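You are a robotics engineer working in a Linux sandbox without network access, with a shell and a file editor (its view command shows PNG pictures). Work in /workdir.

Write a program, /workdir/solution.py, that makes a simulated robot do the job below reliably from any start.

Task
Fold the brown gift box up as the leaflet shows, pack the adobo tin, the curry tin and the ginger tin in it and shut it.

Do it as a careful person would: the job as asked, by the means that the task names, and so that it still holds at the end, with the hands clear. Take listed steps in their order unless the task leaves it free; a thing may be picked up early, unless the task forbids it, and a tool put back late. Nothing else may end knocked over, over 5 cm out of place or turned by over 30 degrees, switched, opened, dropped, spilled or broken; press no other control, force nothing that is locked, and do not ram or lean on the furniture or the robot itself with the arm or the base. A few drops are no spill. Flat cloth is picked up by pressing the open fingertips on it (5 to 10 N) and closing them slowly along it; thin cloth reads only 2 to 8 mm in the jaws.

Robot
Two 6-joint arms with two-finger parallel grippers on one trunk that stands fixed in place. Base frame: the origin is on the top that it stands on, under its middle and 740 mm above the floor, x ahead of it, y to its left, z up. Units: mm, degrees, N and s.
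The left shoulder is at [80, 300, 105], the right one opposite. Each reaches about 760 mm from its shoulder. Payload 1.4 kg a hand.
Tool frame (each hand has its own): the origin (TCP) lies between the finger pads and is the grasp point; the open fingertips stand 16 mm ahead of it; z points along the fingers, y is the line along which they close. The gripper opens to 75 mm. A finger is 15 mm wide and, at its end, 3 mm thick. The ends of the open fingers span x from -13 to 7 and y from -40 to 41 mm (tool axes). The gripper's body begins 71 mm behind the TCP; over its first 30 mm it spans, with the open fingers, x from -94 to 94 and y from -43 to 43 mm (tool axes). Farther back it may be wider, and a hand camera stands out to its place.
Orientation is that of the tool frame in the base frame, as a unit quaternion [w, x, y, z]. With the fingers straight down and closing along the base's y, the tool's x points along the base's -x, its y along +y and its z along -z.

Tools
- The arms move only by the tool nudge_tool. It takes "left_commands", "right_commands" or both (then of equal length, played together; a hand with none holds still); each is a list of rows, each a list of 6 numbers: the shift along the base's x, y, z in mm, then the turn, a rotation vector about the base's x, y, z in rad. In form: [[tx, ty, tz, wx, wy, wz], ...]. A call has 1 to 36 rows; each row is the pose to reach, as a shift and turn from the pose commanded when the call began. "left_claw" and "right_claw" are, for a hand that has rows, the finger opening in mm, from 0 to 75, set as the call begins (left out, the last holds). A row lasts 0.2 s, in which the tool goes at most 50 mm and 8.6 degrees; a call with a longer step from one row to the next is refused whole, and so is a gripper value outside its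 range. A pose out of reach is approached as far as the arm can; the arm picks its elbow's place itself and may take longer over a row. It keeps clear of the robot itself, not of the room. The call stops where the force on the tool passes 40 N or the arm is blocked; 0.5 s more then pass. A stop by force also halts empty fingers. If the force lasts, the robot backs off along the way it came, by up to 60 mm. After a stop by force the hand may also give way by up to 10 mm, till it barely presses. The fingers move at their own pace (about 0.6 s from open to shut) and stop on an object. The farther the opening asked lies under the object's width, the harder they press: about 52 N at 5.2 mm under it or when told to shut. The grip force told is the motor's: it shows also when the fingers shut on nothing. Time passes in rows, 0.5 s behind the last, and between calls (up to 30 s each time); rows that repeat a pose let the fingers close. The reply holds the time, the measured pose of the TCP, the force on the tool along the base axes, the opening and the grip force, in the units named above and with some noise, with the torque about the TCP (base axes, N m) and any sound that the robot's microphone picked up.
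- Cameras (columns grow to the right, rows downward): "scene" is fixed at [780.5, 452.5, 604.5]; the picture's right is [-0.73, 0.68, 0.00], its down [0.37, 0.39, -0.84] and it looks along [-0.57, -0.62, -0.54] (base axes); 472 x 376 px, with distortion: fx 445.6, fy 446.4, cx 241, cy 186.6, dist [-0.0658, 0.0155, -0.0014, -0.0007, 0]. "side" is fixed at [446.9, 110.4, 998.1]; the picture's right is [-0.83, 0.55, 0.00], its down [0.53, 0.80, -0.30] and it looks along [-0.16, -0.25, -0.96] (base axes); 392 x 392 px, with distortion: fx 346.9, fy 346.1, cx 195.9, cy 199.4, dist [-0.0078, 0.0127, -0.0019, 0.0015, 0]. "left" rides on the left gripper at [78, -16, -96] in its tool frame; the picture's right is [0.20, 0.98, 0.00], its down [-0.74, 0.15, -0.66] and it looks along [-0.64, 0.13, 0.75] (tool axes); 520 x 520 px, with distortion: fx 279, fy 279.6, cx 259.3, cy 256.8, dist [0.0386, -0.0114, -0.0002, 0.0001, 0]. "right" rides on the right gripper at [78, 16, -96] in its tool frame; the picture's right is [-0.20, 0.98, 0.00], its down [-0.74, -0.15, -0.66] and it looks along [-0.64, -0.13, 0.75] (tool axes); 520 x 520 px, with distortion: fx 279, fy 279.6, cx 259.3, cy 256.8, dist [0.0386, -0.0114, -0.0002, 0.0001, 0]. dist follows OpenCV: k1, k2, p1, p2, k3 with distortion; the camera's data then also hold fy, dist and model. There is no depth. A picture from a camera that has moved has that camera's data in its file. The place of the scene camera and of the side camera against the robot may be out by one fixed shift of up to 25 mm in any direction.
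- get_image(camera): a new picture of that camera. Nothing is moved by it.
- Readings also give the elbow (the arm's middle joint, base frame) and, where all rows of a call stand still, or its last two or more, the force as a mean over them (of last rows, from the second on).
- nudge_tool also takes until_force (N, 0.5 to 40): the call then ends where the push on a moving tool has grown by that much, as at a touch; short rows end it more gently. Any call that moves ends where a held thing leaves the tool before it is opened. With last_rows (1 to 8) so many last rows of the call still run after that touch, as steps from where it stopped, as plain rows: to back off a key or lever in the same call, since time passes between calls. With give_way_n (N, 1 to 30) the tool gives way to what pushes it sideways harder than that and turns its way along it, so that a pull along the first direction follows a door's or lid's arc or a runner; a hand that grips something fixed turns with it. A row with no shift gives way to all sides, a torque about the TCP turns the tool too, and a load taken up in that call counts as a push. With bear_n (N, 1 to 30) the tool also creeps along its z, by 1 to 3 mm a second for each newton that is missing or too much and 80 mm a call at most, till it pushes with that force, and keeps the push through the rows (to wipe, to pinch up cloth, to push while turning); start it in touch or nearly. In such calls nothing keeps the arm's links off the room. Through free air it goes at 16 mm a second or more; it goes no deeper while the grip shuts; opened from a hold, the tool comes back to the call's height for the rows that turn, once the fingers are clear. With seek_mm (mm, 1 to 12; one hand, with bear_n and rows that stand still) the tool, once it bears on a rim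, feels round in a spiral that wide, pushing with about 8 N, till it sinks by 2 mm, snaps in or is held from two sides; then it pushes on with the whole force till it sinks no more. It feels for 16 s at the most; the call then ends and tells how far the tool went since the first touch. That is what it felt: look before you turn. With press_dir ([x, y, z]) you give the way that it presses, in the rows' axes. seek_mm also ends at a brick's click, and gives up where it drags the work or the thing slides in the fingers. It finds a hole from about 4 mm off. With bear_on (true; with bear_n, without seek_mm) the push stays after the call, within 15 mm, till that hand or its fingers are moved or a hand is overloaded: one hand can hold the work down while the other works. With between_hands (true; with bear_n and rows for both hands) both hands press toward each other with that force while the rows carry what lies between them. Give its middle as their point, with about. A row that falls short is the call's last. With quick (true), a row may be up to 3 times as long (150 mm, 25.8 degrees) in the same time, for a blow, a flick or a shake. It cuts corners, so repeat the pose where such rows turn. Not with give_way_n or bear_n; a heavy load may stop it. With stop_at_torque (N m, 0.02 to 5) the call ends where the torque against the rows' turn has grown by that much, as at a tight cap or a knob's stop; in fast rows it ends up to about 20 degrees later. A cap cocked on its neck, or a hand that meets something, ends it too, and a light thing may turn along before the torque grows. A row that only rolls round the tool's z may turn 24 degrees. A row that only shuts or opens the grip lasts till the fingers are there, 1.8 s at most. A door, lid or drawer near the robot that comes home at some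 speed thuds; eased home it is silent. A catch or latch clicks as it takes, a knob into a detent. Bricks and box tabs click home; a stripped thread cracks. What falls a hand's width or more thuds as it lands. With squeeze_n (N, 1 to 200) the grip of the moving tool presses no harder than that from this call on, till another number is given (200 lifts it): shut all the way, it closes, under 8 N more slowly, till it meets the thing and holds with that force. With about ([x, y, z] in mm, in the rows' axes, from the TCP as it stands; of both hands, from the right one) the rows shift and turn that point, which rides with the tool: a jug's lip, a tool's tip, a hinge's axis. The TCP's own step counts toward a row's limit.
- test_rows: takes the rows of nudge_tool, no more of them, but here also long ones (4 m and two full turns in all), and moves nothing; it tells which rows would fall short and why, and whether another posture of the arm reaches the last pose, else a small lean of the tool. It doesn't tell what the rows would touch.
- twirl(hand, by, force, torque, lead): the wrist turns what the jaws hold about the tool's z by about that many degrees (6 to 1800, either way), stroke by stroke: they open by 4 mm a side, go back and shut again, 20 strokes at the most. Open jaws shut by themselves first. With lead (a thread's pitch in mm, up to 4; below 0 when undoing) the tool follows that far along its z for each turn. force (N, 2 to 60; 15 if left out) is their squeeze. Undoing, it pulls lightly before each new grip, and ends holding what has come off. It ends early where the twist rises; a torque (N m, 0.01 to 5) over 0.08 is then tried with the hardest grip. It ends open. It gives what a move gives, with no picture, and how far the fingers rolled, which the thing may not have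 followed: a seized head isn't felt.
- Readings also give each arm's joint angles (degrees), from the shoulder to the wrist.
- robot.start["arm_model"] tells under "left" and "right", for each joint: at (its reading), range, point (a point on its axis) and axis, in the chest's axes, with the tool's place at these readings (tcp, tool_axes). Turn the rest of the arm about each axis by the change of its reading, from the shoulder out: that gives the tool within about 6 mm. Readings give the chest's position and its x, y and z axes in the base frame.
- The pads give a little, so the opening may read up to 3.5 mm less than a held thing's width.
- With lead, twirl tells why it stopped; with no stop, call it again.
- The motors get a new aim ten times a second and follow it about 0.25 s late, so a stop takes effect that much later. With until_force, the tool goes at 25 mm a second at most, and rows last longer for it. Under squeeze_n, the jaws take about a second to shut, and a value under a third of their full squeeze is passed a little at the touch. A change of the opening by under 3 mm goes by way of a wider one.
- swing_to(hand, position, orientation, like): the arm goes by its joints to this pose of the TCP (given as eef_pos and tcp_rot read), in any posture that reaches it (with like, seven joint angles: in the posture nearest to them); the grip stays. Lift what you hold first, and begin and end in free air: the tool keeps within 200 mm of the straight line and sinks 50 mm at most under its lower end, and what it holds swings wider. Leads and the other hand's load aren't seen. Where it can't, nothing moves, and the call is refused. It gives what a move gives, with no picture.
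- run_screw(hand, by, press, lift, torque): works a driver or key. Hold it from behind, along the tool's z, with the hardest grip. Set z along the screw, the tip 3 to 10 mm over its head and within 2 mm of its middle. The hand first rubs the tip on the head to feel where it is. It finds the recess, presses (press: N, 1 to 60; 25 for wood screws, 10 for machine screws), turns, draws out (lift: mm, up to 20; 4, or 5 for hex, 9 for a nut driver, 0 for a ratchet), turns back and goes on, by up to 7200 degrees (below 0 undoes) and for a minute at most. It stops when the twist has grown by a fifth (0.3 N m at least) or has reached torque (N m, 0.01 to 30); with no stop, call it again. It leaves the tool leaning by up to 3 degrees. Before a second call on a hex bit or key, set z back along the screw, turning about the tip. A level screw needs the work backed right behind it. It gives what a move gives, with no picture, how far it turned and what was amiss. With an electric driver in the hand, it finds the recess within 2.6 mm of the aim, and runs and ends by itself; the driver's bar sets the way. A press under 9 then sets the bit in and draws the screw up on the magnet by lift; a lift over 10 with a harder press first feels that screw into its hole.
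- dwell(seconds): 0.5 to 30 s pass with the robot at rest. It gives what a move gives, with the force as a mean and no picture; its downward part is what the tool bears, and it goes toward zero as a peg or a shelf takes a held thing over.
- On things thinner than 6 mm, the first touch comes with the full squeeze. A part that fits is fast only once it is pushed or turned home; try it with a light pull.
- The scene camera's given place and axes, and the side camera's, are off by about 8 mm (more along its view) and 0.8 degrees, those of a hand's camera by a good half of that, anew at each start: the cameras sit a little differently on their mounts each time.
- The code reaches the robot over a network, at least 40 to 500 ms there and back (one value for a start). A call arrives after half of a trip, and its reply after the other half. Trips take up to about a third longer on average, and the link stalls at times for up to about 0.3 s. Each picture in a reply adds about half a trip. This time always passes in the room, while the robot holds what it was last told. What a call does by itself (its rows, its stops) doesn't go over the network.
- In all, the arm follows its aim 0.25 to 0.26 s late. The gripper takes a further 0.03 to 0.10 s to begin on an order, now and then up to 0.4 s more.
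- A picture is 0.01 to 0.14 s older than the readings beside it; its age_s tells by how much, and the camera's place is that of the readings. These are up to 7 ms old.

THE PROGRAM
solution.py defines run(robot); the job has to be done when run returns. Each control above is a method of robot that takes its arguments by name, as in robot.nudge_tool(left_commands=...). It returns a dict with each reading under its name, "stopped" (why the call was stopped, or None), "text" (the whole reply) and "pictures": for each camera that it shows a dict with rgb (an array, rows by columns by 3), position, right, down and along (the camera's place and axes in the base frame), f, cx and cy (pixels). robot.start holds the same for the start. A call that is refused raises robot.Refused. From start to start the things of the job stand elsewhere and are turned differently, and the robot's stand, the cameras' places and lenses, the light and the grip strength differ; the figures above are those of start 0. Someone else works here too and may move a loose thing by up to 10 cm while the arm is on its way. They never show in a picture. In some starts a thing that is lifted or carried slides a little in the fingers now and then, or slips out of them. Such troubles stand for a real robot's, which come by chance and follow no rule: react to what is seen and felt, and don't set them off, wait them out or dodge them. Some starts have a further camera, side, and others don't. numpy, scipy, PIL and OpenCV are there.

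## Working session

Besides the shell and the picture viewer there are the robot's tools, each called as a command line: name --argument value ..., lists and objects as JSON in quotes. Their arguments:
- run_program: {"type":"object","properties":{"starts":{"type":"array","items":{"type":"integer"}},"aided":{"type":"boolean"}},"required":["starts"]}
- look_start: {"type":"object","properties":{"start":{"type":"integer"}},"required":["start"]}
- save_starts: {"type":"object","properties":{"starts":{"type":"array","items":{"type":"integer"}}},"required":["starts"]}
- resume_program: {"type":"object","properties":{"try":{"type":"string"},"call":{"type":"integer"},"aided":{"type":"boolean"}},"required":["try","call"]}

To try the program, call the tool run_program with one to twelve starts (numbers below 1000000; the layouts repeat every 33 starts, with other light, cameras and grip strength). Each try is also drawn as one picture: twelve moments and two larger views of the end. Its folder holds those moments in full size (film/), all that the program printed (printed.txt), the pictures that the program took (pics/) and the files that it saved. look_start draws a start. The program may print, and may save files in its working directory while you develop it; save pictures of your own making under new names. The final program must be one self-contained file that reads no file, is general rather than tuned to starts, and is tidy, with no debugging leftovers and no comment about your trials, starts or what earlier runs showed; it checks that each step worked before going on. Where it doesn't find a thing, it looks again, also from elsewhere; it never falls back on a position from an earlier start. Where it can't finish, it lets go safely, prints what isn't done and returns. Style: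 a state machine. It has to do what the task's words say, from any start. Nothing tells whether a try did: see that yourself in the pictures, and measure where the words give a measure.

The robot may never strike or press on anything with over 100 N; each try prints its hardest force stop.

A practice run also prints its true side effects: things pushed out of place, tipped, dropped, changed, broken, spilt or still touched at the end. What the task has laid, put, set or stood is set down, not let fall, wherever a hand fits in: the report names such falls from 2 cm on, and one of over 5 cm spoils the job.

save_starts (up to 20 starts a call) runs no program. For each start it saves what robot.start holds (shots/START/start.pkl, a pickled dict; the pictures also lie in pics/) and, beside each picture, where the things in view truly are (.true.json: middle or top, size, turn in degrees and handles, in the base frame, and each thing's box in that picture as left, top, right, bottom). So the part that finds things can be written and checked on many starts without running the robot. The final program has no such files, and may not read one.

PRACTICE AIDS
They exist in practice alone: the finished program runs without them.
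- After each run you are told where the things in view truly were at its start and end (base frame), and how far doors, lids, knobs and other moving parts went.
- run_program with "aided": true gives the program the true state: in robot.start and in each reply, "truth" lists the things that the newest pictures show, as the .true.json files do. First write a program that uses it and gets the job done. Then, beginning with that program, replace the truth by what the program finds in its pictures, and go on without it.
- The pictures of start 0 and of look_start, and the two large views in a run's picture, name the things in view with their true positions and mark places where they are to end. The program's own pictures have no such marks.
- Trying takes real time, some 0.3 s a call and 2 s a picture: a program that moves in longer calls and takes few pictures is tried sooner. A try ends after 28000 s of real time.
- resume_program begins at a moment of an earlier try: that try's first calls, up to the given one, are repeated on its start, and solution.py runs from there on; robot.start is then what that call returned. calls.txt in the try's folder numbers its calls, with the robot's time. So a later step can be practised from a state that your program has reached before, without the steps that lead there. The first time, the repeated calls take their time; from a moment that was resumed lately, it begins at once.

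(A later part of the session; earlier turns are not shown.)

```bash
cd /workdir; cat dev/xlib.py dev/p3.py
```

```text
import pickle
np.set_printoptions(suppress=True, precision=1, linewidth=200)
HANDS = ("left", "right")
TIP = np.array([0, 0, 16.])
KP = np.array([80, 80, 80, 10, 10, 10.])
FOOT = {"left": np.array([60, 300, 0.]), "right": np.array([60, -300, 0.])}
def radial(h, p): return unit((p - FOOT[h]) * [1, 1, 0])
BAND = np.array([0.35, 1.05, 0.85, 0.75, 0.7, 0.75])
CAL = {'right': [1.47, -0.12, 1.0, 2.63, 3.02, -1.03, 18.63, 2.54, -1.07, -0.46, -0.63, 0.93, 0.42, -2.54, 0.0], 'left': [-0.44, 0.39, 0.34, 1.38, 0.18, 0.33, 6.51, -1.42, -1.58, 0.35, -0.65, -0.71, 0.08, -1.63, -0.0]}


def blend(a, b, t):
    return a[0] + (b[0] - a[0]) * t, Rotation.from_rotvec(rotvec(b[1] @ a[1].T) * t).as_matrix() @ a[1]


def six(f):
    return np.r_[f, np.zeros(6 - len(f))]


class Unreachable(Exception):
    pass


class X:
    def __init__(self, robot, state=None, model=None):
        self.robot = robot
        self.now = robot.start
        self.model = model or robot.start["arm_model"]
        self.arm = {h: Arm(self.model[h], np.array([0, 0, 105.])) for h in HANDS}
        for h in HANDS:
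            self.arm[h].error = np.array(CAL[h])
        self.truth, self.log, self.n = {}, [], 0
        self.take(robot.start)
        self.sent = {h: self.q(h) for h in HANDS}
        self.goal = {h: self.q(h) for h in HANDS}
        self.lead = {h: np.zeros(6) for h in HANDS}
        self.push = {h: np.zeros(3) for h in HANDS}
        if state:
            self.sent, self.goal, self.lead, self.push = ({h: np.array(v) for h, v in d.items()} for d in state[:4])
            self.n = state[4]
            self.truth = state[5] if len(state) > 5 else {}

    def take(self, reply):
        if "left_eef_pos" in reply:
            self.now = reply
        for t in reply.get("truth", []) or []:
            self.truth[t["name"].replace("brown gift box ", "")] = t
        return reply

    def q(self, h):
        return np.array(self.now[h + "_joint angles"], float)[Arm.JOINTS]

    def pose(self, h):
        return self.arm[h].true(self.q(h))

    def aim(self, h):
        return self.arm[h].true(self.goal[h])

    def force(self, h):
        return np.array(self.now[h + "_wrist_force"], float)

    def send(self, cmds, claws=None, **kw):
        n = max(len(c) for c in cmds.values())
        cmds = {h: np.array([self.sent[h]] + (list(c) + [c[-1]] * n)[:n]) for h, c in cmds.items()}
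        parts = np.ones(n)
        for h, c in cmds.items():
            p, r = self.arm[h].read(c)
            parts = np.maximum(parts, np.ceil(np.maximum(np.linalg.norm(np.diff(p, axis=0), axis=1) / 46, Rotation.from_matrix(r[1:] @ r[:-1].transpose(0, 2, 1)).magnitude() / 0.14)))
        cmds = {h: [c[i] + (c[i + 1] - c[i]) * (j + 1) / parts[i] for i in range(n) for j in range(int(parts[i]))] for h, c in cmds.items()}
        n = int(parts.sum())
        for i in range(0, n, 36):
            args, ends = dict(kw), {}
            for h, c in cmds.items():
                c = np.array((list(c) + [c[-1]] * n)[i:min(n, i + 36)])
                p0, r0 = self.arm[h].read(self.sent[h])
                p, r = self.arm[h].read(c)
                args[h + "_commands"] = np.c_[p - p0, Rotation.from_matrix(r @ r0.T).as_rotvec()].tolist()
                ends[h] = c[-1]
                if claws and h in claws and i == 0:
                    args[h + "_claw"] = claws[h]
            reply = self.take(self.robot.nudge_tool(**args))
            self.sent.update(ends)
            extra = [l for l in reply["text"].split("\n") if any(w in l for w in ("short", "sound", "click", "thud", "heard", "micro"))]
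            if extra: print("   !!", self.n + 1, [e[-110:] for e in extra])
            if any("short by" in e for e in extra): self.note("nudge", reply); raise Unreachable("short")
            if reply["stopped"]:
                print("STOPPED", self.n + 1, reply["stopped"])
                for h in HANDS:
                    self.sent[h] = self.goal[h] = self.q(h); self.lead[h] = np.zeros(6); self.push[h] = np.zeros(3)
            self.note("nudge", reply)
            if reply["stopped"] and "until_force" not in kw:
                self.pic("side", "scene"); print(self.state()); raise Unreachable("stopped")
            if reply["stopped"]:
                break
        return reply

    def relax(self, h, force=None):
        q = self.q(h)
        self.goal[h], self.push[h], self.lead[h] = q, six(force if force is not None else [0, 0, 0]), np.zeros(6)
        q = q + self.bend(h, q, self.push[h])
        self.send({h: [self.sent[h] + (q - self.sent[h]) * t for t in (0.34, 0.67, 1)]})

    def expect(self, *a): pass

    def dwell(self, seconds):
        self.note("dwell", self.take(self.robot.dwell(seconds=seconds)))

    def note(self, kind, reply):
        self.n += 1
        self.log.append({"kind": kind, "n": self.n, "state": [{h: v.tolist() for h, v in d.items()} for d in (self.sent, self.goal, self.lead, self.push)] + [self.n, dict(self.truth)],
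                         "reply": {k: v for k, v in reply.items() if k != "pictures"}})

    def bend(self, h, q, force):
        if not np.any(force):
            return np.zeros(6)
        p, r = self.arm[h].true(q + np.vstack([np.zeros(6), np.eye(6) * 0.01]))
        tip = p + r @ TIP
        jac = np.c_[(tip[1:] - tip[0]) / 1000, Rotation.from_matrix(r[1:] @ r[0].T).as_rotvec()] / math.radians(0.01)
        return np.degrees(jac @ six(force) / KP)

    def playq(self, paths, claws=None, hold=2, comp=3, **kw):
        cmds = {}
        for h, qs in paths.items():
            lead, last, out = self.lead[h], self.goal[h] + self.bend(h, self.goal[h], self.push[h]), []
            for q in qs:
                self.goal[h], self.push[h] = q[:6], (q[6:] if len(q) > 6 else self.push[h])
                q = self.goal[h] + self.bend(h, self.goal[h], self.push[h])
                lead = np.clip(lead + comp * (q - last), np.minimum(-BAND, lead), np.maximum(BAND, lead))
                last = q
                out.append(q + lead)
            cmds[h] = out + out[-1:] * hold
            self.lead[h] = lead
        return self.send(cmds, claws, **kw)

    def ik(self, h, pose):
        q, room = self.arm[h].solve(np.array(pose[0], float), pose[1])
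        if room < 3:
            raise Unreachable(f"{h} {pose[0]} z={pose[1][:, 2]} q={q} room={room:.1f}")
        return q

    def route(self, h, poses, mm=25, deg=5):
        out, a, fa = [], self.aim(h), six(self.push[h])
        for b in poses:
            fb = six(b[2]) if len(b) > 2 else np.zeros(6)
            b = (np.array(b[0], float), b[1])
            n = max(1, math.ceil(np.linalg.norm(b[0] - a[0]) / mm), math.ceil(np.degrees(np.linalg.norm(rotvec(b[1] @ a[1].T))) / deg), math.ceil(np.linalg.norm((fb - fa)[:3]) / 3))
            out += [np.r_[self.ik(h, blend(a, b, (i + 1) / n)), fa + (fb - fa) * (i + 1) / n] for i in range(n)]
            a, fa = b, fb
        return out

    def jroute(self, h, qb):
        qa, n = self.goal[h], 1
        while True:
            qs = qa + (qb - qa) * np.linspace(0, 1, n + 1)[:, None]
            p, r = self.arm[h].true(qs)
            if np.linalg.norm(np.diff(p, axis=0), axis=1).max() < 30 and Rotation.from_matrix(r[1:] @ r[:-1].transpose(0, 2, 1)).magnitude().max() < 0.085:
                return list(qs[1:])
            n += 1 + n // 4

    def go(self, h, *poses, mm=25, deg=5, claw=None, **kw):
        return self.playq({h: self.route(h, poses, mm, deg)}, None if claw is None else {h: claw}, **kw)

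    def fly(self, h, pose, claw=None):
        return self.playq({h: self.jroute(h, self.ik(h, pose))}, None if claw is None else {h: claw})

    def both(self, left, right, mm=25, deg=5, claws=None, **kw):
        return self.playq({"left": self.route("left", left, mm, deg), "right": self.route("right", right, mm, deg)}, claws, **kw)

    def by(self, h, d, **kw):
        p, r = self.aim(h)
        return self.go(h, (p + np.array(d, float), r), **kw)

    def claw(self, h, gap, rows=4, **kw):
        return self.playq({h: [self.goal[h]] * rows}, {h: gap}, **kw)

    def settle(self, h, times=1):
        for _ in range(times):
            q = self.q(h); e = self.goal[h] - q; lead = self.sent[h] - q
            cmd = np.where(abs(e) < 0.12, self.sent[h], np.where(e * lead > 0.5 * BAND * abs(e), self.sent[h] + e, self.goal[h] + np.sign(e) * BAND * 0.9))
            self.lead[h] = cmd - self.goal[h]
            self.send({h: [cmd] * 3})

    def pic(self, *cams):
        for cam in cams:
            reply = self.take(self.robot.get_image(camera=cam))
            self.note("pic " + cam, reply)
        return View(reply["pictures"][cam])

    def save(self):
        pickle.dump({"log": self.log, "model": self.model, "start": {k: v for k, v in self.robot.start.items() if k != "pictures"}}, open("log.pkl", "wb"))

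    def show(self, tag, h, tip=(0, 0, 16)):
        p, r = self.pose(h); a, ar = self.aim(h); c, B = self.box()
        p, a = p + r @ tip, a + ar @ tip
        print(f"{self.n} {tag} {h[0]} tip={B.T @ (p - c)} err={B.T @ (p - a)} rot={np.degrees(B.T @ rotvec(r @ ar.T)).round()} gap={self.now[h + '_finger_gap']:.0f}", self.state())

    def state(self):
        b = self.truth["brown gift box"]
        short = lambda k: "".join(w[0] for w in k.split())
        return f"box {b['centre'][0]:.0f},{b['centre'][1]:.0f},{b['centre'][2]:.0f} y{b['yaw']:.0f} t{b['tilt']} " + " ".join(f"{short(k)}={t['now']:.0f}" for k, t in sorted(self.truth.items()) if "now" in t and abs(t["now"]) > 0.5)

    def box(self):
        b = self.truth["brown gift box"]
        yaw = math.radians(b["yaw"])
        f = np.array([math.sin(yaw), -math.cos(yaw), 0])
        return np.array([*b["centre"][:2], 0.0]), np.column_stack([f, np.cross(UP, f), UP])

    def P(self, f, u, z):
        c, B = self.box()
        return c + B @ [f, u, z]


def run(robot):
    x = X(robot, *RESUME) if "RESUME" in globals() else X(robot)
    try:
        main(x)
    except Unreachable as e:
        print("UNREACHABLE", e)
    finally:
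        x.save()


def hold(x, h, f, u, lean=0.4, force=15, toward=None):
    p = x.P(f, u, 3); rad = radial(h, p); R = tool_axes(-UP + lean * (rad if toward is None else toward), -rad); p = p - R @ TIP
    x.fly(h, (p + UP * 90, R), claw=0); x.go(h, (p + UP * 12, R)); x.go(h, (p, R), (p, R, -UP * force), mm=6)
cosd = lambda a: math.cos(math.radians(a))


sind = lambda a: math.sin(math.radians(a))


def at(p, R, F=(0, 0, 0), tip=TIP, M=(0, 0, 0)):
    F = np.array(F, float)
    return p - R @ tip, R, np.r_[F, np.cross(R @ (np.array(tip) - TIP), F) / 1000 + M]


def S(x, tag, h, cams=("side",)): x.pic(*cams); x.show(tag, h)


def drag(x, h, loc, to, yaw, N=5, mu=0.7):
    c, B = x.box(); f, u = B[:, 0], B[:, 1]
    R = tool_axes(-UP, -u); p = x.P(*loc, 4)
    turn = rot(UP, yaw - x.truth["brown gift box"]["yaw"]); p2 = np.r_[to, 0] + turn @ (p - c); d = unit(p2 - p)
    x.fly(h, at(p + UP * 40, R)[:2], claw=75); x.go(h, at(p + UP * 8, R)); x.go(h, at(p, R, -UP * N), mm=6); S(x, "pressed", h)
    x.go(h, at(p + 10 * d, R, (d * mu - UP) * N), at(p2, turn @ R, (d * mu - UP) * N), mm=15); S(x, "dragged", h)
    x.go(h, at(p2, turn @ R), at(p2 + UP * 40, turn @ R)); S(x, "up", h)


def span(x, h, U, t0, t1, a=6, sq=8, N=12, side=-1, pics=(), gap=66, release=True):
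    c, B = x.box(); f, u = B[:, 0], B[:, 1]
    def T(t, z, n, gap=75):
        R = tool_axes(-UP * cosd(t) + f * sind(t), side * u)
        s = -np.sign(R[:, 1] @ f)
        return at(c + B @ [64 - a, U, z], R, -UP * n, (0, s * (gap / 2), 16))
    x.fly(h, T(5, 65, 0)[:2], claw=75); x.go(h, T(0, 14, 0)); x.go(h, T(t0, 5, 0), T(t0, 4, N), mm=5)
    S(x, "press", h, ("side",) + pics)
    x.go(h, T(t0, 4, N, gap), claw=0, squeeze_n=sq, hold=1)
    x.go(h, T((t0 + t1) / 2, 4, N, gap), deg=7, hold=1); S(x, "half", h, ("side",) + pics)
    x.go(h, T(t1, 4, N, gap), deg=7); S(x, "tilted", h, ("side",) + pics)
    if release:
        x.go(h, T(t1, 4, N, 75), claw=75)
        x.go(h, T(t1, 4, 0), T(10, 70, 0), deg=7); S(x, "off", h)


def frame(cx, cy, yaw):
    f = np.array([sind(yaw), -cosd(yaw), 0]); return np.array([cx, cy, 0.]), np.column_stack([f, np.cross(UP, f), UP])


def wallpose(c, B, U, sk, side, th=0, w=90, lift=0, F=(0, 0, 0), where=None, r=34):
    d = B @ [cosd(w), 0, sind(w)]
    p = c + B @ [-64 + 128 * cosd(th), U, 2 + 128 * sind(th) + lift] + r * d
    F = B @ np.array(F, float)
    M = np.zeros(3) if where is None else np.cross(c + B @ where - p, F) / 1000
    return at(p, tool_axes(-d * cosd(sk) + B[:, 1] * sind(sk), side * B[:, 1]), F, M=M)


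def regrip(x, h, U, sk, side, r=34, fly=False):
    c, B = x.box(); a = x.truth["front wall"]["now"]; out = B[:, 0] * max(0, 64 * cosd(a) - 25)
    p, R, _ = wallpose(c, B, U, sk, side, r=r); low = UP * 64 * (sind(a) - 1)
    if fly: x.fly(h, (p + out - R[:, 2] * 55, R), claw=75)
    else: x.go(h, (p + out - R[:, 2] * 55, R), claw=75)
    x.go(h, (p + out + low, R), mm=12)
    x.go(h, wallpose(c, B, U, sk, side, r=r, F=(0, 0, -3)), claw=0, squeeze_n=200, mm=6, hold=4)


def stand(x, h, c, B, U, sk, side, wait=30):
    def T(th, w, Mf, back=False):
        Mb = 5 * min(th, max(27, .47 * th)) if not back else 5 * max(0, th - 82)
        s = 55; N = max(Mb / s, 1 if back else 3)
        if th == 0: return wallpose(c, B, U, sk, side, th, w, F=(0, 0, -4), where=(64 - Mf / 4, U, 0))
        k = np.clip((128 * cosd(th) + s - Mf / N) / max(1, 128 * sind(th)), -0.5, 0.6)
        s = Mf / N + k * 128 * sind(th) - 128 * cosd(th)
        return wallpose(c, B, U, sk, side, th, w, F=(-k * N, 0, -N), where=(-64 - s, U, 0))
    for part in (((0, 120, 270), (0, 145, 340)), ((15, 160, 340), (30, 172, 330), (45, 175, 270)), ((60, 175, 200), (75, 175, 120)), ((90, 170, 20), (110, 160, -120)), ((130, 152, -135), (145, 150, -140))):
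        x.go(h, *[T(*p) for p in part], mm=15); S(x, str(part[-1]), h, ("side", "scene"))
    x.dwell(wait); S(x, "held", h)
    x.go(h, *[T(th, w, 0, True) for th, w in ((130, 150), (110, 150), (90, 140), (60, 125), (30, 105), (10, 95))], wallpose(c, B, U, sk, side), mm=15); S(x, "down", h, ("side", "scene"))


def earpose(c, B, sg, e, sk, w=0, r=38, a=30, lift=0, F=(0, 0, 0), M=(0, 0, 0), shift=0):
    f, u = B[:, 0], B[:, 1]; W = rot(u, -w); o = sg * u
    d = W @ (o * cosd(e) + UP * sind(e)); al = W @ f
    p = c + 64 * f + 2 * UP + al * a + o * (100 + shift) + d * r + UP * lift
    R = tool_axes(-d * cosd(sk) + al * sind(sk), -al)
    return at(p, R, B @ np.array(F, float), (0, 0, 0), B @ np.array(M, float))


def lean_pose(p, direction, degrees, xdir): 
    return tool_axes(-UP * cosd(degrees) + unit(direction) * sind(degrees), xdir)


def lidpose(c, B, sg, phi, lam=0, U=85, d=62, dip=0, sk=0, F=(0, 0, 0), M=(0, 0, 0), dn=0, tip=TIP):
    f, u = B[:, 0], B[:, 1]; way = lambda a: -f * cosd(a) + UP * sind(a)
    d2, n = way(phi + lam), way(phi + lam + 90)
    p = c - 64 * f + 2 * UP + 65 * way(phi) + d * d2 + sg * U * u + dn * n
    z = (-sg * u * cosd(sk) - d2 * sind(sk)) * cosd(dip) - n * sind(dip)
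< truncated lines 317-455 >
... sk=8):
    c, B = x.box(); P = lambda *a, **k: flappose(c, B, sg, *a, flip=-1, sk=sk, r=36, **{"U": 64, **k})
    def T(phi, M): return P(phi, lean=-4, F=(-M / 150, 0, -M / 35), M=(0, M / 1000, 0))
    x.fly(h, P(0, U=150)[:2], claw=50); x.go(h, P(0)); x.go(h, P(0), claw=0, squeeze_n=200, hold=4); S(x, "flap grip", h)
    x.go(h, *[T(p, 4.4 * min(p, max(27, .33 * p))) for p in np.arange(p1, 0, -15)[::-1]]); S(x, "flap bent", h, ("side", "scene", h))
    x.go(h, *[T(p, 3 * max(0, p - back)) for p in np.linspace(p1, back, 5)[1:]]); x.go(h, P(back), claw=50); x.go(h, P(back, U=150)); S(x, "flap off", h)


def lidway(B, a): return B[:, 0] * sind(a) + UP * cosd(a)


def wingpose(c, B, sg, e, lam, el, flip=1, s=80, d=30, back=0, F=(0, 0, 0), M=(0, 0, 0), hinge=-69.):
    o = sg * B[:, 1]; al, n = lidway(B, lam), lidway(B, lam + 90); w = o * cosd(e) + n * sind(e)
    z = -w * cosd(el) - al * sind(el); xx = flip * (w * sind(el) - al * cosd(el))
    return at(c + hinge * B[:, 0] + 67 * UP + 92 * o + al * s + w * d - z * back, tool_axes(z, xx), B @ np.array(F, float), TIP, M)


def tuckpose(c, B, sg, phi, lam, flip, sk=25, r=28, U=62, back=0, F=(0, 0, 0), M=(0, 0, 0), hinge=-66.):
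    o = sg * B[:, 1]; d = lidway(B, lam + phi); z = -o * cosd(sk) + d * sind(sk)
    return at(c + hinge * B[:, 0] + 67 * UP + 125.3 * lidway(B, lam) + r * d + U * o - z * back, tool_axes(z, flip * d), B @ np.array(F, float), TIP, M)


def wings(x, elL=42, elR=52, lam=40, to=None, e1=98):
    c, B = x.box(); EL = {"left": elL, "right": elR}; SG = {"left": -1, "right": 1}; y0 = x.truth["brown gift box"]["yaw"] % 360
    st = lambda t: frame(*(np.array([c[0], c[1], y0]) * (1 - t) + np.array(to) * t))
    def W(h, e, l, t=0, **k): return wingpose(*st(t), SG[h], e, l, EL[h], **{"d": 39, "s": 68, **k})
    def two(f, ts, **k): return x.both([f("left", t) for t in ts], [f("right", t) for t in ts], mm=40, deg=8, **k)
    def pre(h, d, s, off):
        R = W(h, 28, -5)[1]; p, R0, _ = W(h, 0, -5, d=d, s=s); return at(p + R0 @ TIP + B[:, 0] * off, R)
    for h in HANDS: x.fly(h, pre(h, 90, 80, 14)[:2], claw=70)
    two(lambda h, t: pre(h, 90 - 54 * t, 80 - 12 * t, 14 - 4 * t), np.linspace(0, 1, 5)[1:]); S(x, "at wings", "left", ("side", "scene", "left", "right"))
    two(lambda h, t: W(h, 25, -5), [0, 0, 0, 0], claws={"left": 0, "right": 0}, squeeze_n=200); S(x, "gripped", "left", ("side", "scene"))
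    two(lambda h, t: W(h, 25 + (e1 - 25) * t, -5, t * .7), np.linspace(0, 1, 16)[1:]); S(x, "folded", "left", ("side", "scene", "left", "right"))
    two(lambda h, t: W(h, e1, -5 + (lam + 5) * t, .7 + .3 * t, hinge=-69 + 3 * min(1, t * 2), F=(0, 0, -2.5)), np.linspace(0, 1, 13)[1:]); x.expect(*to); S(x, "lid down", "left", ("side", "scene", "left", "right"))


def lidangle(x): return x.truth["lid"]["now"] + x.truth["back wall"]["now"] - 90


def press(x, h, sg):
    c, B = x.box(); K = lambda *a, **k: poke(c, B, sg, *a, **k)
    x.by(h, UP * 80); x.fly(h, K((30, 20), 150, 40, 15)[:2], claw=0); x.go(h, K((35, 10), 110, 35, 15), K((40, 10), 69, 35, 15, F=(0, 0, -4)), K((40, 10), 66, 35, 15, F=(0, 0, -12)), mm=8); S(x, "pressed", h, ("side", "scene", h))
    x.go(h, K((40, 10), 72, 35, 15), K((40, 30), 150, 40, 15)); S(x, "shut", h, ("side", "scene", h))


def lidtip(c, B, sg, lam, a=40, b=10, chi=90, s=90, U=45, off=0, F=0):
    p = -66 * np.array([1, 0]) + s * np.array([sind(lam), cosd(lam)]) + (2.5 + off) * np.array([-cosd(lam), sind(lam)])
    return poke(c, B, sg, (p[0], U), 67 + p[1], a, b, chi, F=(0, 0, -F))


def unwing(x, h, sg, out=45):
    c, B = x.box(); x.relax(h); x.claw(h, 16); p, R = x.aim(h)
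    x.go(h, (p - R[:, 2] * 35, R), (p - R[:, 2] * 35 + sg * B[:, 1] * out + UP * 10, R))


def presslid(x, g, sg, wait=0):
    c, B = x.box(); L = lambda l, s=108, **k: lidtip(c, B, sg, l, 40, 22, s=s, U=35, **k)
    x.go(g, L(80, F=2), L(90, F=3), L(91, F=8), mm=8); S(x, "pressed", g, ("side", "scene"))
    if wait: x.dwell(wait)
    x.go(g, L(88, off=0), L(70, off=15), L(66, off=30)); S(x, "lid free", g, ("side", "scene"))


def roofpose(c, B, lam, phi, r=38, t=None, U=0, a=0, flip=1, lift=0, F=(0, 0, 0), gap=None):
    t = 90 + lam + phi / 2 if t is None else t; g = 2 * r * cosd(phi / 2) + 3 if gap is None else gap
    z = lidway(B, t) * cosd(a) - B[:, 1] * sind(a); R = tool_axes(z, flip * B[:, 1]); s = np.sign(R[:, 1] @ lidway(B, t - 90))
    p = c - 66 * B[:, 0] + 67 * UP + 125.3 * lidway(B, lam) + r * lidway(B, lam + phi) + 2 * lidway(B, lam + phi - 90) + U * B[:, 1] - z * lift
    return at(p, R, B @ np.array(F, float), (0, s * g / 2, 16))


def roof(x, h, g, U=20, a=22):
    x.go(g, (*x.aim(g), -UP * 5)); unwing(x, h, 1); S(x, "N off", h); c, B = x.box()
    Q = lambda l, p, **k: roofpose(c, B, l, p, **{"t": max(182, 90 + l + p / 2), "U": U, "a": a, **k})
    x.go(h, poke(c, B, 1, (30, 140), 165, 15, 45, 20), Q(40, 58, gap=66, lift=25, U=120, a=30), claw=66); x.go(h, Q(40, 58, gap=66, lift=22)); x.go(h, Q(40, 62, gap=66, F=(0, 0, -1)), mm=8); S(x, "on roof", h, ("side", "scene", h))
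    unwing(x, g, -1); S(x, "F off", g); c, B = x.box()
    x.go(h, Q(45, 70, gap=66, F=(0, 0, -2)), Q(50, 76, gap=66, F=(0, 0, -2)), mm=8); S(x, "50/76", h, ("side", "scene", h, g))
    for l, p in ((54, 88), (57, 100), (59, 112)):
        x.go(h, Q(l, p, F=(0, 0, -1.5)), claw=2 * 38 * cosd(p / 2), mm=8, hold=1); S(x, f"{l}/{p}", h, ("side", "scene", h, g))
    x.go(h, *[Q(l, 112, F=(0, 0, -1.5), t=205) for l in (64, 69)], mm=6); S(x, "in", h, ("side", "scene", h, g))
    x.go(h, Q(69, 100, t=200, gap=56, r=32), claw=56, mm=6); S(x, "open", h, ("side", "scene", h, g))
    x.go(h, Q(69, 100, t=200, gap=56, r=32, lift=50)); S(x, "up", h, ("side", "scene", h, g)); c, B = x.box()
    x.go(h, lidtip(c, B, 1, 66, 40, 22, s=108, U=35, off=25), claw=0); x.go(h, lidtip(c, B, 1, 70, 40, 22, s=108, U=35)); presslid(x, h, 1)


def wingcrease(x, el=26, e1=86, back=52, to=None):
    c, B = x.box(); SG = {"left": -1, "right": 1}; y0 = x.truth["brown gift box"]["yaw"] % 360
    st = lambda t: frame(*(np.array([c[0], c[1], y0]) * (1 - t) + np.array(to) * t))
    def W(h, e, t=0, **k): return wingpose(*st(t), SG[h], e, -5, el, **{"d": 37, "s": 82, **k})
    def two(f, ts, **k): return x.both([f("left", t) for t in ts], [f("right", t) for t in ts], mm=40, deg=8, **k)
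    def pre(h, d, off):
        R = W(h, 28)[1]; p, R0, _ = W(h, 0, d=d); return at(p + R0 @ TIP + B[:, 0] * off, R)
    for h in HANDS: x.fly(h, pre(h, 90, 14)[:2], claw=70)
    two(lambda h, t: pre(h, 90 - 56 * t, 14 - 4 * t), np.linspace(0, 1, 5)[1:]); S(x, "at wings", "left")
    two(lambda h, t: W(h, 25), [0, 0, 0, 0], claws={"left": 0, "right": 0}, squeeze_n=200); S(x, "gripped", "left")
    two(lambda h, t: W(h, 25 + (e1 - 25) * t, t), np.linspace(0, 1, 16)[1:]); x.expect(*to); S(x, "folded", "left", ("side", "scene"))
    two(lambda h, t: W(h, e1 + (back - e1) * t, 1), np.linspace(0, 1, 8)[1:])
    two(lambda h, t: W(h, back, 1), [0, 0], claws={"left": 22, "right": 22})
    two(lambda h, t: W(h, back, 1, back=55 * t), [.5, 1]); S(x, "wings off", "left")


def wingtip(c, B, sg, e, lam, s=86, d=40, off=0, Fn=0, down=0, a=44, b=15):
    o = sg * B[:, 1]; al, n = lidway(B, lam), lidway(B, lam + 90); w = o * cosd(e) + n * sind(e); m = o * sind(e) - n * cosd(e)
    p = B.T @ (-68 * B[:, 0] + 67 * UP + 92 * o + al * s + w * d + m * (4 + off)); F = B.T @ (-m * Fn - UP * down)
    return poke(c, B, sg, (p[0], sg * p[1]), p[2], a, b, 0, F=(F[0], sg * F[1], F[2]))


def squeeze(x, e1=108, lam=60):
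    c, B = x.box(); SG = {"left": -1, "right": 1}
    def two(f, ts, **k): return x.both([wingtip(c, B, -1, **f(t)) for t in ts], [wingtip(c, B, 1, **f(t)) for t in ts], mm=12, deg=8, **k)
    Fn = lambda e: 3 * min(e - 48, .5 * e) / 40 * 0.9
    x.both([wingtip(c, B, -1, 48, -5, d=85, off=15, s=95)], [wingtip(c, B, 1, 48, -5, d=85, off=15, s=95)], claws={"left": 0, "right": 0})
    two(lambda t: dict(e=48, lam=-5, off=15, d=t), [60, 40])
    two(lambda e: dict(e=e, lam=-5, Fn=Fn(e), down=Fn(e) * .3), np.linspace(48, e1, 7)); S(x, "squeezed", "left", ("side", "scene"))
    two(lambda l: dict(e=e1, lam=l, Fn=Fn(e1), down=1.8), np.linspace(-5, 35, 6)[1:]); S(x, "35", "left", ("side", "scene"))
    two(lambda l: dict(e=100, lam=l, Fn=Fn(100), down=1.8), np.linspace(35, lam, 4)[1:]); S(x, "lowered", "left", ("side", "scene"))
    two(lambda t: dict(e=90, lam=lam, off=t), [0, 30]); S(x, "released", "left", ("side", "scene"))


def wingcrease(x, el=24, e1=110, back=60, to=None):
    c, B = x.box(); SG = {"left": -1, "right": 1}; y0 = x.truth["brown gift box"]["yaw"] % 360
    def W(h, k, **kw): return wingpose(*frame(*k[2:]), SG[h], k[int(h == "right")], -5, np.interp(k[int(h == "right")], [25, 80], [38, el]), **{"d": 37, "s": 84, **kw})
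    def two(f, ts, **k): return x.both([f("left", t) for t in ts], [f("right", t) for t in ts], mm=40, deg=8, **k)
    here = [c[0], c[1], y0]
    def pre(h, d, off):
        R = W(h, [28, 28] + here)[1]; p, R0, _ = W(h, [0, 0] + here, d=d); return at(p + R0 @ TIP + B[:, 0] * off, R)
    for h in HANDS: x.fly(h, pre(h, 90, 14)[:2], claw=70)
    two(lambda h, t: pre(h, 90 - 56 * t, 14 - 4 * t), np.linspace(0, 1, 5)[1:]); S(x, "at wings", "left")
    keys = np.array([[25, 25] + here, [e1, 66, to[0], to[1], to[2] - 10], [70, e1, to[0], to[1], to[2] + 10], [back, back, *to]], float)
    two(W, keys[[0, 0, 0, 0]], claws={"left": 0, "right": 0}, squeeze_n=200)
    for a, b in zip(keys, keys[1:]):
        two(W, np.linspace(a, b, 12)[1:], hold=6); x.expect(*b[2:]); S(x, "folded", "left")
    two(W, keys[[3, 3]], claws={"left": 22, "right": 22})
    two(lambda h, t: W(h, keys[3], back=55 * t), [.5, 1]); S(x, "wings off", "left")


def wingtip(c, B, sg, e, lam, s=86, d=40, off=0, Fl=0, down=0, a=44, b=15):
    o = sg * B[:, 1]; al, n = lidway(B, lam), lidway(B, lam + 90); w = o * cosd(e) + n * sind(e)
    p = B.T @ (-68 * B[:, 0] + 67 * UP + 92 * o + al * s + w * d + o * (4 + off))
    return poke(c, B, sg, (p[0], sg * p[1]), p[2], a, b, 0, F=(0, -Fl, -down))


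def squeeze(x, e0=58, e1=108, lam=60):
    c, B = x.box()
    def two(f, ts, **k): return x.both([wingtip(c, B, -1, **f(t)) for t in ts], [wingtip(c, B, 1, **f(t)) for t in ts], mm=12, deg=8, **k)
    Fl = lambda e: 3 * (e - e0) / 40
    two(lambda t: dict(e=e0, lam=-5, off=40, d=50, s=95), [0], claws={"left": 0, "right": 0})
    two(lambda t: dict(e=e0, lam=-5, off=t), [20, 8])
    two(lambda e: dict(e=e, lam=-5, Fl=Fl(e), down=Fl(e) * .2), np.linspace(e0, e1, 7)); S(x, "squeezed", "left", ("side", "scene"))
    two(lambda l: dict(e=e1, lam=l, Fl=Fl(e1), down=1.8), np.linspace(-5, 35, 6)[1:]); S(x, "35", "left", ("side", "scene"))
    two(lambda l: dict(e=102, lam=l, Fl=Fl(102), down=1.8), np.linspace(35, lam, 4)[1:]); S(x, "lowered", "left", ("side", "scene"))
    two(lambda t: dict(e=90, lam=lam, off=t), [0, 30]); S(x, "released", "left", ("side", "scene"))


def walltop(x, g, sg, f=-35, down=9):
    c, B = x.box(); K = lambda u, z, F=0: poke(c, B, sg, (f, u), z, 25, 15, 0, F=(0, 0, -F))
    x.go(g, K(125, 120), K(110, 76), claw=0); x.go(g, K(96, 73), mm=6); x.go(g, K(97, 68, 2), K(97, 68, down), mm=6); S(x, "holder", g)


def tuck(x, h, g, sg, lam0=70, p0=17, sk=12, r=40):
    walltop(x, g, -sg); c, B = x.box(); o = sg * B[:, 1]
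    def T(phi, lam, P=0, M=0, out=0, **k):
        p, R, F = tuckpose(c, B, sg, phi, lam, 1, sk, **{"r": r, "U": 76, "F": (-P * cosd(lam), 0, P * sind(lam)), "M": B[:, 1] * M, **k})
        return p + out * lidway(B, lam + phi - 90), R, F
    R = T(p0, lam0)[1]; tip = T(0, lam0); tip = tip[0] + tip[1] @ TIP
    x.go(h, poke(c, B, sg, (70, 160), 120, 55, 55, -40), at(tip + o * 55, R), claw=50); x.go(h, at(tip, R)); S(x, "at flap", h)
    tip = T(p0, lam0 - 3); tip = tip[0] + tip[1] @ TIP
    x.go(h, at(tip, R), claw=0, squeeze_n=200, mm=6, hold=4); S(x, "flap grip", h)
    x.go(h, T(28, 60, 1.4, .12), T(40, 55, 1.4, .13)); S(x, "lifted", h)
    x.go(h, *[T(p, 55, 1.4, .13 + (p - 50) * .0013) for p in np.linspace(50, 108, 7)]); S(x, "flap bent", h, ("side", "scene", h))
    if x.truth["brown gift box"]["tilt"] > 8: raise Unreachable("tipped")
    x.go(h, *[T(p, l, .3, .19) for p, l in ((106, 60), (105, 64), (103, 67), (101, 69))], mm=8); S(x, "flap in", h, ("side", "scene", h))
    x.go(h, T(94, 69, out=7), claw=20); x.go(h, T(94, 68, out=7, back=60), mm=10); S(x, "flap free", h, ("side", "scene", h))
    x.relax(g); x.by(g, UP * 70 - o * 15); S(x, "unheld", g); c, B = x.box()
    x.go(g, lidtip(c, B, -sg, 68, 40, 22, s=108, U=35, off=20), lidtip(c, B, -sg, 72, 40, 22, s=108, U=35)); presslid(x, g, -sg)


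def crease(x, h, g, sg, lam0=70, p0=14, sk=6, r=39, low=36):
    walltop(x, g, -sg); c, B = x.box(); o = sg * B[:, 1]
    def T(phi, lam, P=0, M=0, out=0, **k):
        p, R, F = tuckpose(c, B, sg, phi, lam, 1, sk, **{"r": r, "U": 73, "F": (-P * cosd(lam), 0, P * sind(lam)), "M": B[:, 1] * M, **k})
        return p + out * lidway(B, lam + phi - 90), R, F
    R = T(p0, lam0)[1]; tip = T(0, lam0); tip = tip[0] + tip[1] @ TIP
    x.go(h, poke(c, B, sg, (70, 160), 130, 55, 55, -40), at(tip + o * 55 + UP * 8, R), claw=40); x.go(h, at(tip + UP * 5, R)); S(x, "at flap", h)
    tip = T(p0, lam0 - 3); tip = tip[0] + tip[1] @ TIP
    x.go(h, at(tip, R), claw=0, squeeze_n=200, mm=6, hold=4); S(x, "flap grip", h)
    x.go(h, T(28, 58, 1.4, .12), T(50, low, 2, .13)); S(x, "lifted", h)
    x.go(h, *[T(p, low, 2, .13 + (p - 50) * .0015) for p in np.linspace(50, 106, 7)], hold=10); S(x, "flap bent", h, ("side", "scene", h))
    if x.truth["brown gift box"]["tilt"] > 8: raise Unreachable("tipped")
    x.go(h, T(85, low, 1, .1), T(60, low + 4), mm=8)
    x.go(h, T(60, low + 4), claw=24); x.go(h, T(60, low + 4, back=60), mm=12); S(x, "flap free", h)
    x.relax(g); x.by(g, UP * 70 - o * 15); S(x, "unheld", g)


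def roof(x, h, sg, U=15, a=15, r=40):
    c, B = x.box(); l0, p0 = lidangle(x), x.truth["tuck flap"]["now"]; g0 = min(74, 2 * r * cosd(p0 / 2) + 2)
    Q = lambda l, p, **k: roofpose(c, B, l, p, **{"r": r, "t": max(190, 90 + l + p / 2), "U": sg * U, "a": sg * a, **k})
    x.go(h, Q(l0, p0, gap=g0, lift=30, U=sg * 110, a=sg * 20, t=198), claw=g0); x.go(h, Q(l0, p0, gap=g0, lift=25)); x.go(h, Q(l0 + 3, p0 + 6, gap=g0, F=(0, 0, -1)), mm=8); S(x, "on roof", h, ("side", "scene", h))
    for l, p in ((l0 + 7, 80), (max(52, l0 + 8), 95), (max(55, l0 + 9), 112)):
        x.go(h, Q(l, p, F=(0, 0, -1)), claw=2 * r * cosd(p / 2), mm=8, hold=1); S(x, f"{l}/{p}", h, ("side", "scene", h))
    x.go(h, *[Q(l, 112, F=(0, 0, -1.5), t=205) for l in (64, 69)], mm=6); S(x, "in", h, ("side", "scene", h))
    x.go(h, Q(69, 100, t=200, gap=58, r=34), claw=58, mm=6); S(x, "open", h, ("side", "scene", h))
    x.go(h, Q(69, 100, t=200, gap=58, r=34, lift=50)); S(x, "up", h); c, B = x.box()
    x.go(h, lidtip(c, B, sg, 66, 40, 22, s=108, U=35, off=25), claw=0); x.go(h, lidtip(c, B, sg, 70, 40, 22, s=108, U=35)); presslid(x, h, sg)
```

```bash
cd /workdir; cat dev/base.py dev/cam.py dev/mont.py dev/pr.sh dev/rs.sh dev/mk.sh; cat tmp/fit0.py; ls runs | tail -5; ls runs/082*; ls shots/24 shots/24/pics; cat shots/24/pics/000_left.json
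```

```text
import sys,os,pickle,json,glob
exec(open('/workdir/dev/kin.py').read()); exec(open('/workdir/dev/cam.py').read())
np.set_printoptions(suppress=True,precision=1,linewidth=160)
def shot(s): return pickle.load(open(f'/workdir/shots/{s}/start.pkl','rb'))
def truth(s):
    th={}
    for f in glob.glob(f'/workdir/shots/{s}/pics/*.true.json'):
        for t in json.load(open(f))['things']: th[t['name']]=t
    return th
from PIL import Image
def runpic(run,name):
    d=glob.glob(f'/workdir/runs/{run:03d}_*')[0]
    p=json.load(open(f'{d}/pics/{name}.json')); p['rgb']=np.array(Image.open(f'{d}/pics/{name}.png').convert('RGB')); return p
def runpics(run,cam):
    d=glob.glob(f'/workdir/runs/{run:03d}_*')[0]
    return sorted(os.path.basename(f)[:-4] for f in glob.glob(f'{d}/pics/*_{cam}.png'))
def runlog(run): return pickle.load(open(glob.glob(f'/workdir/runs/{run:03d}_*')[0]+'/log.pkl','rb'))
def boxframe(x,y,yaw):
    a=np.radians(yaw); f=np.array([np.sin(a),-np.cos(a),0]); return np.array([x,y,0.]),np.column_stack([f,np.cross(UP,f),UP])
import cv2


class View:
    """A picture with its camera model."""

    def __init__(self, picture):
        self.rgb = np.ascontiguousarray(picture["rgb"])
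        self.place = np.array(picture["position"], float)
        axes = np.column_stack([picture["right"], picture["down"], picture["along"]])
        self.axes = Rotation.from_matrix(axes).as_matrix()
        self.matrix = np.array([[picture["f"], 0, picture["cx"]],
                                [0, picture.get("fy", picture["f"]), picture["cy"]], [0, 0, 1.0]])
        self.dist = np.array(picture.get("dist", np.zeros(5)), float)

    def project(self, points):
        local = (np.asarray(points, float) - self.place) @ self.axes
        depth = np.maximum(local[..., 2], 1.0)
        x, y = local[..., 0] / depth, local[..., 1] / depth
        r2 = np.minimum(x * x + y * y, 2.5)
        k1, k2, p1, p2, k3 = self.dist
        gain = 1 + r2 * (k1 + r2 * (k2 + r2 * k3))
        xd = x * gain + 2 * p1 * x * y + p2 * (r2 + 2 * x * x)
        yd = y * gain + 2 * p2 * x * y + p1 * (r2 + 2 * y * y)
        return np.stack([self.matrix[0, 0] * xd + self.matrix[0, 2], self.matrix[1, 1] * yd + self.matrix[1, 2]], -1)

    def rays(self, pixels):
        flat = cv2.undistortPoints(np.asarray(pixels, float).reshape(-1, 1, 2), self.matrix, self.dist)[:, 0]
        return np.column_stack([flat, np.ones(len(flat))]) @ self.axes.T

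    def on_plane(self, pixels, z):
        rays = self.rays(pixels)
        return self.place + rays * ((z - self.place[2]) / rays[:, 2])[:, None]
import sys,glob,cv2,numpy as np,os
import os; os.system("rm -f /workdir/tmp/a.png")
d=sys.argv[1]
if d=='last': d=sorted(glob.glob('/workdir/runs/*'))[-1]
elif not os.path.isdir(d): d=glob.glob(f'/workdir/runs/{int(d):03d}_*')[0]
cams=sys.argv[2].split(','); cols=int(sys.argv[3]); w=int(sys.argv[4])
lo,hi=(int(sys.argv[5]),int(sys.argv[6])) if len(sys.argv)>6 else (1,9999)
crop=list(map(int,sys.argv[7:11])) if len(sys.argv)>10 else None
fs=[f for f in sorted(glob.glob(d+'/pics/*.png')) if os.path.basename(f)[:-4].split('_')[1] in cams and lo<=int(os.path.basename(f).split('_')[0])<=hi]
ims=[]
for f in fs:
    im=cv2.imread(f)
    if crop: im=im[crop[1]:crop[3],crop[0]:crop[2]]
    im=cv2.resize(im,(w,int(w*im.shape[0]/im.shape[1])),interpolation=cv2.INTER_CUBIC if w>im.shape[1] else cv2.INTER_AREA)
    cv2.putText(im,os.path.basename(f)[:-4],(4,16),0,.55,(0,0,255),2); ims.append(im)
h=max(i.shape[0] for i in ims)
ims=[np.pad(i,((0,h-i.shape[0]),(0,0),(0,0))) for i in ims]
while len(ims)%cols: ims.append(ims[0]*0)
cv2.imwrite('/workdir/tmp/a.png',np.vstack([np.hstack(ims[i:i+cols]) for i in range(0,len(ims),cols)]))
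print(d,len(fs))
#!/bin/bash
cd /workdir; d=$(ls -d runs/* | tail -1); sed -E 's/ (lbe|lfe|liw|low|lwt|rbe|rfe|riw|row|rwt)=[-0-9]+//g' $d/printed.txt | cut -c1-200
#!/bin/bash
# rs.sh RUN CALL files... : solution.py that resumes after that call
cd /workdir; r=$1; n=$2; shift 2; dev/mk.sh "$@"
python3 - $r $n <<'EOP'
import sys,glob,pickle
d=glob.glob(f'runs/{int(sys.argv[1]):03d}_*')[0]; L=pickle.load(open(d+'/log.pkl','rb')); n=int(sys.argv[2])
e=[e for e in L['log'] if e['n']==n][0]; assert 'pic' not in e['kind'],e['kind']
open('solution.py','a').write(f"\nRESUME = ({e['state']!r}, {L['model']!r})\n"); print(d,n,e['kind'])
EOP
#!/bin/bash
cd /workdir; cat dev/kin.py dev/cam.py dev/arm.py dev/xlib.py "$@" > solution.py; python3 -c "import ast;ast.parse(open('solution.py').read())"
exec(open('dev/base.py').read())
from scipy.ndimage import map_coordinates
from scipy.optimize import least_squares
half=[(117.5,0),(120.7,7.8),(128.5,11),(128.5,100),(126.5,100),(125,135),(110,160),(66,160),None,(60,176),(60,236),(45,236),(45,239),(19,239),(19,236),(-19,236),(-19,239),(-45,239),(-45,236),(-60,236),(-60,176),None,(-66,160),(-110,160),(-125,135),(-126.5,104),None,(-131,100),(-136,112),(-148,127),(-165,140),(-185,148),(-227,148),(-248,94),None,(-256,88),(-294,88),(-306,83),(-312,70),(-312,0)]
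def samples(step=4):
    P=[];N=[]
    polys=[half]+[[(s*32+a,96+b) for a,b in ((13,2),(13,-2),(-13,-2),(-13,2),(13,2))] for s in (1,-1)]
    for poly in polys:
      for a,b in zip(poly,poly[1:]):
        if a is None or b is None: continue
        a=np.array(a,float);b=np.array(b,float);L=np.linalg.norm(b-a);n=max(1,int(L/step))
        t=(b-a)/L; nrm=np.array([t[1],-t[0]])
        for i in range(n):
            p=a+(b-a)*(i+.5)/n
            for s in (1,-1): P.append([p[0],s*p[1],3]);N.append([nrm[0],s*nrm[1],0])
    return np.array(P),np.array(N)
def card(rgb):
    r,g,b=cv2.GaussianBlur(rgb.astype(np.float32),(0,0),0.7).transpose(2,0,1)+8
    a=np.log(r/g); c=np.log(g/b)
    return np.clip((c-0.1)/0.12,0,1)*np.clip((0.9*c+0.03-a)/0.06,0,1)*np.clip((r-50)/40,0,1)
def fit(pic,c,B,mask,P,N):
    v=View(pic); img=card(v.rgb); p0,R0=v.place.copy(),v.axes.copy()
    W=P@B.T+c; NW=N@B.T; x=np.zeros(6)
    def setx(x):
        v.place=p0+x[:3]; v.axes=Rotation.from_rotvec(x[3:]).as_matrix()@R0
    for rng in (45,35,25,18,12,8,5,4,3,3):
        setx(x); px=v.project(W); n=v.project(W+NW*.5)-px; t=v.project(W+np.cross(UP,NW)*.5)-px
        t/=np.linalg.norm(t,axis=1)[:,None]+1e-9; nn=np.c_[t[:,1],-t[:,0]]; nn*=np.sign((nn*n).sum(1))[:,None]
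        # far side edges show the top rim, near side edges the lower rim
        ok=((W-v.place)@v.axes[:,2]>40)&(px.min(1)>3)&(px.max(1)<516)
        s=np.arange(-rng-4,rng+4.1,.5); Q=px[:,None]+nn[:,None]*s[None,:,None]
        pr=map_coordinates(img,[Q[...,1],Q[...,0]],order=1,cval=np.nan); mk=map_coordinates(mask.astype(float),[Q[...,1],Q[...,0]],order=1,cval=1)>0
        pr[mk]=np.nan
        k=np.r_[np.ones(4),0,-np.ones(4)]/4
        g=np.nan_to_num(np.array([np.correlate(a,k,'same') for a in pr]),nan=0)*np.exp(-.5*(s/rng/1.2)**2)
        i=g.argmax(1); ok&=g.max(1)>.45; tgt=px+nn*s[i][:,None]
        def res(x):
            setx(x); return np.r_[((v.project(W[ok])-tgt[ok])*nn[ok]).sum(1),x[:3]/20*max(1,rng/4),x[3:]/.08*max(1,rng/4)]
        x=least_squares(res,x,loss='cauchy',f_scale=max(.7,rng/5),x_scale=[1,1,1,.004,.004,.004]).x
    r=res(x)[:-6]; setx(x)
    return v,x,(abs(r)<1.2).sum(),ok.sum()
if __name__=='__main__':
    c,B=boxframe(325,6,112); P,N=samples(); out={}
    for h in ('right','left'):
        names=runpics(6,h)[1:]; pics=[runpic(6,n) for n in names]
        mask=cv2.dilate((np.max([card(p['rgb']) for p in pics],0)<.3).astype(np.uint8),np.ones((7,7)))
        for n,p in zip(names,pics):
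            v,x,g,t=fit(p,c,B,mask,P,N); out[n]=(v.place,v.axes,g,t)
            R0=View(p).axes
            print(n,g,t,x[:3],np.degrees(x[3:]),'| cam',R0.T@x[:3],R0.T@np.degrees(x[3:]))
        out[h]=mask
    pickle.dump(out,open('tmp/fit0.pkl','wb'))
078_start24
079_start24
080_start24
081_start24
082_start24
calls.txt
film
film.png
log.pkl
pics
printed.txt
solution.py
shots/24:
pics
start.pkl

shots/24/pics:
000_left.json
000_left.png
000_left.true.json
000_right.json
000_right.png
000_right.true.json
000_scene.json
000_scene.png
000_scene.true.json
000_side.json
000_side.png
000_side.true.json
{"position": [109.6, 611.1, 208.3], "right": [-0.217, 0.9762, 0.0053], "down": [0.7409, 0.1612, 0.652], "along": [0.6356, 0.1454, -0.7583], "f": 279.0, "cx": 259.3, "cy": 256.8, "fy": 279.6, "dist": [0.0386, -0.0114, -0.0002, 0.0001, 0], "model": "radial", "age_s": 0.023}
```

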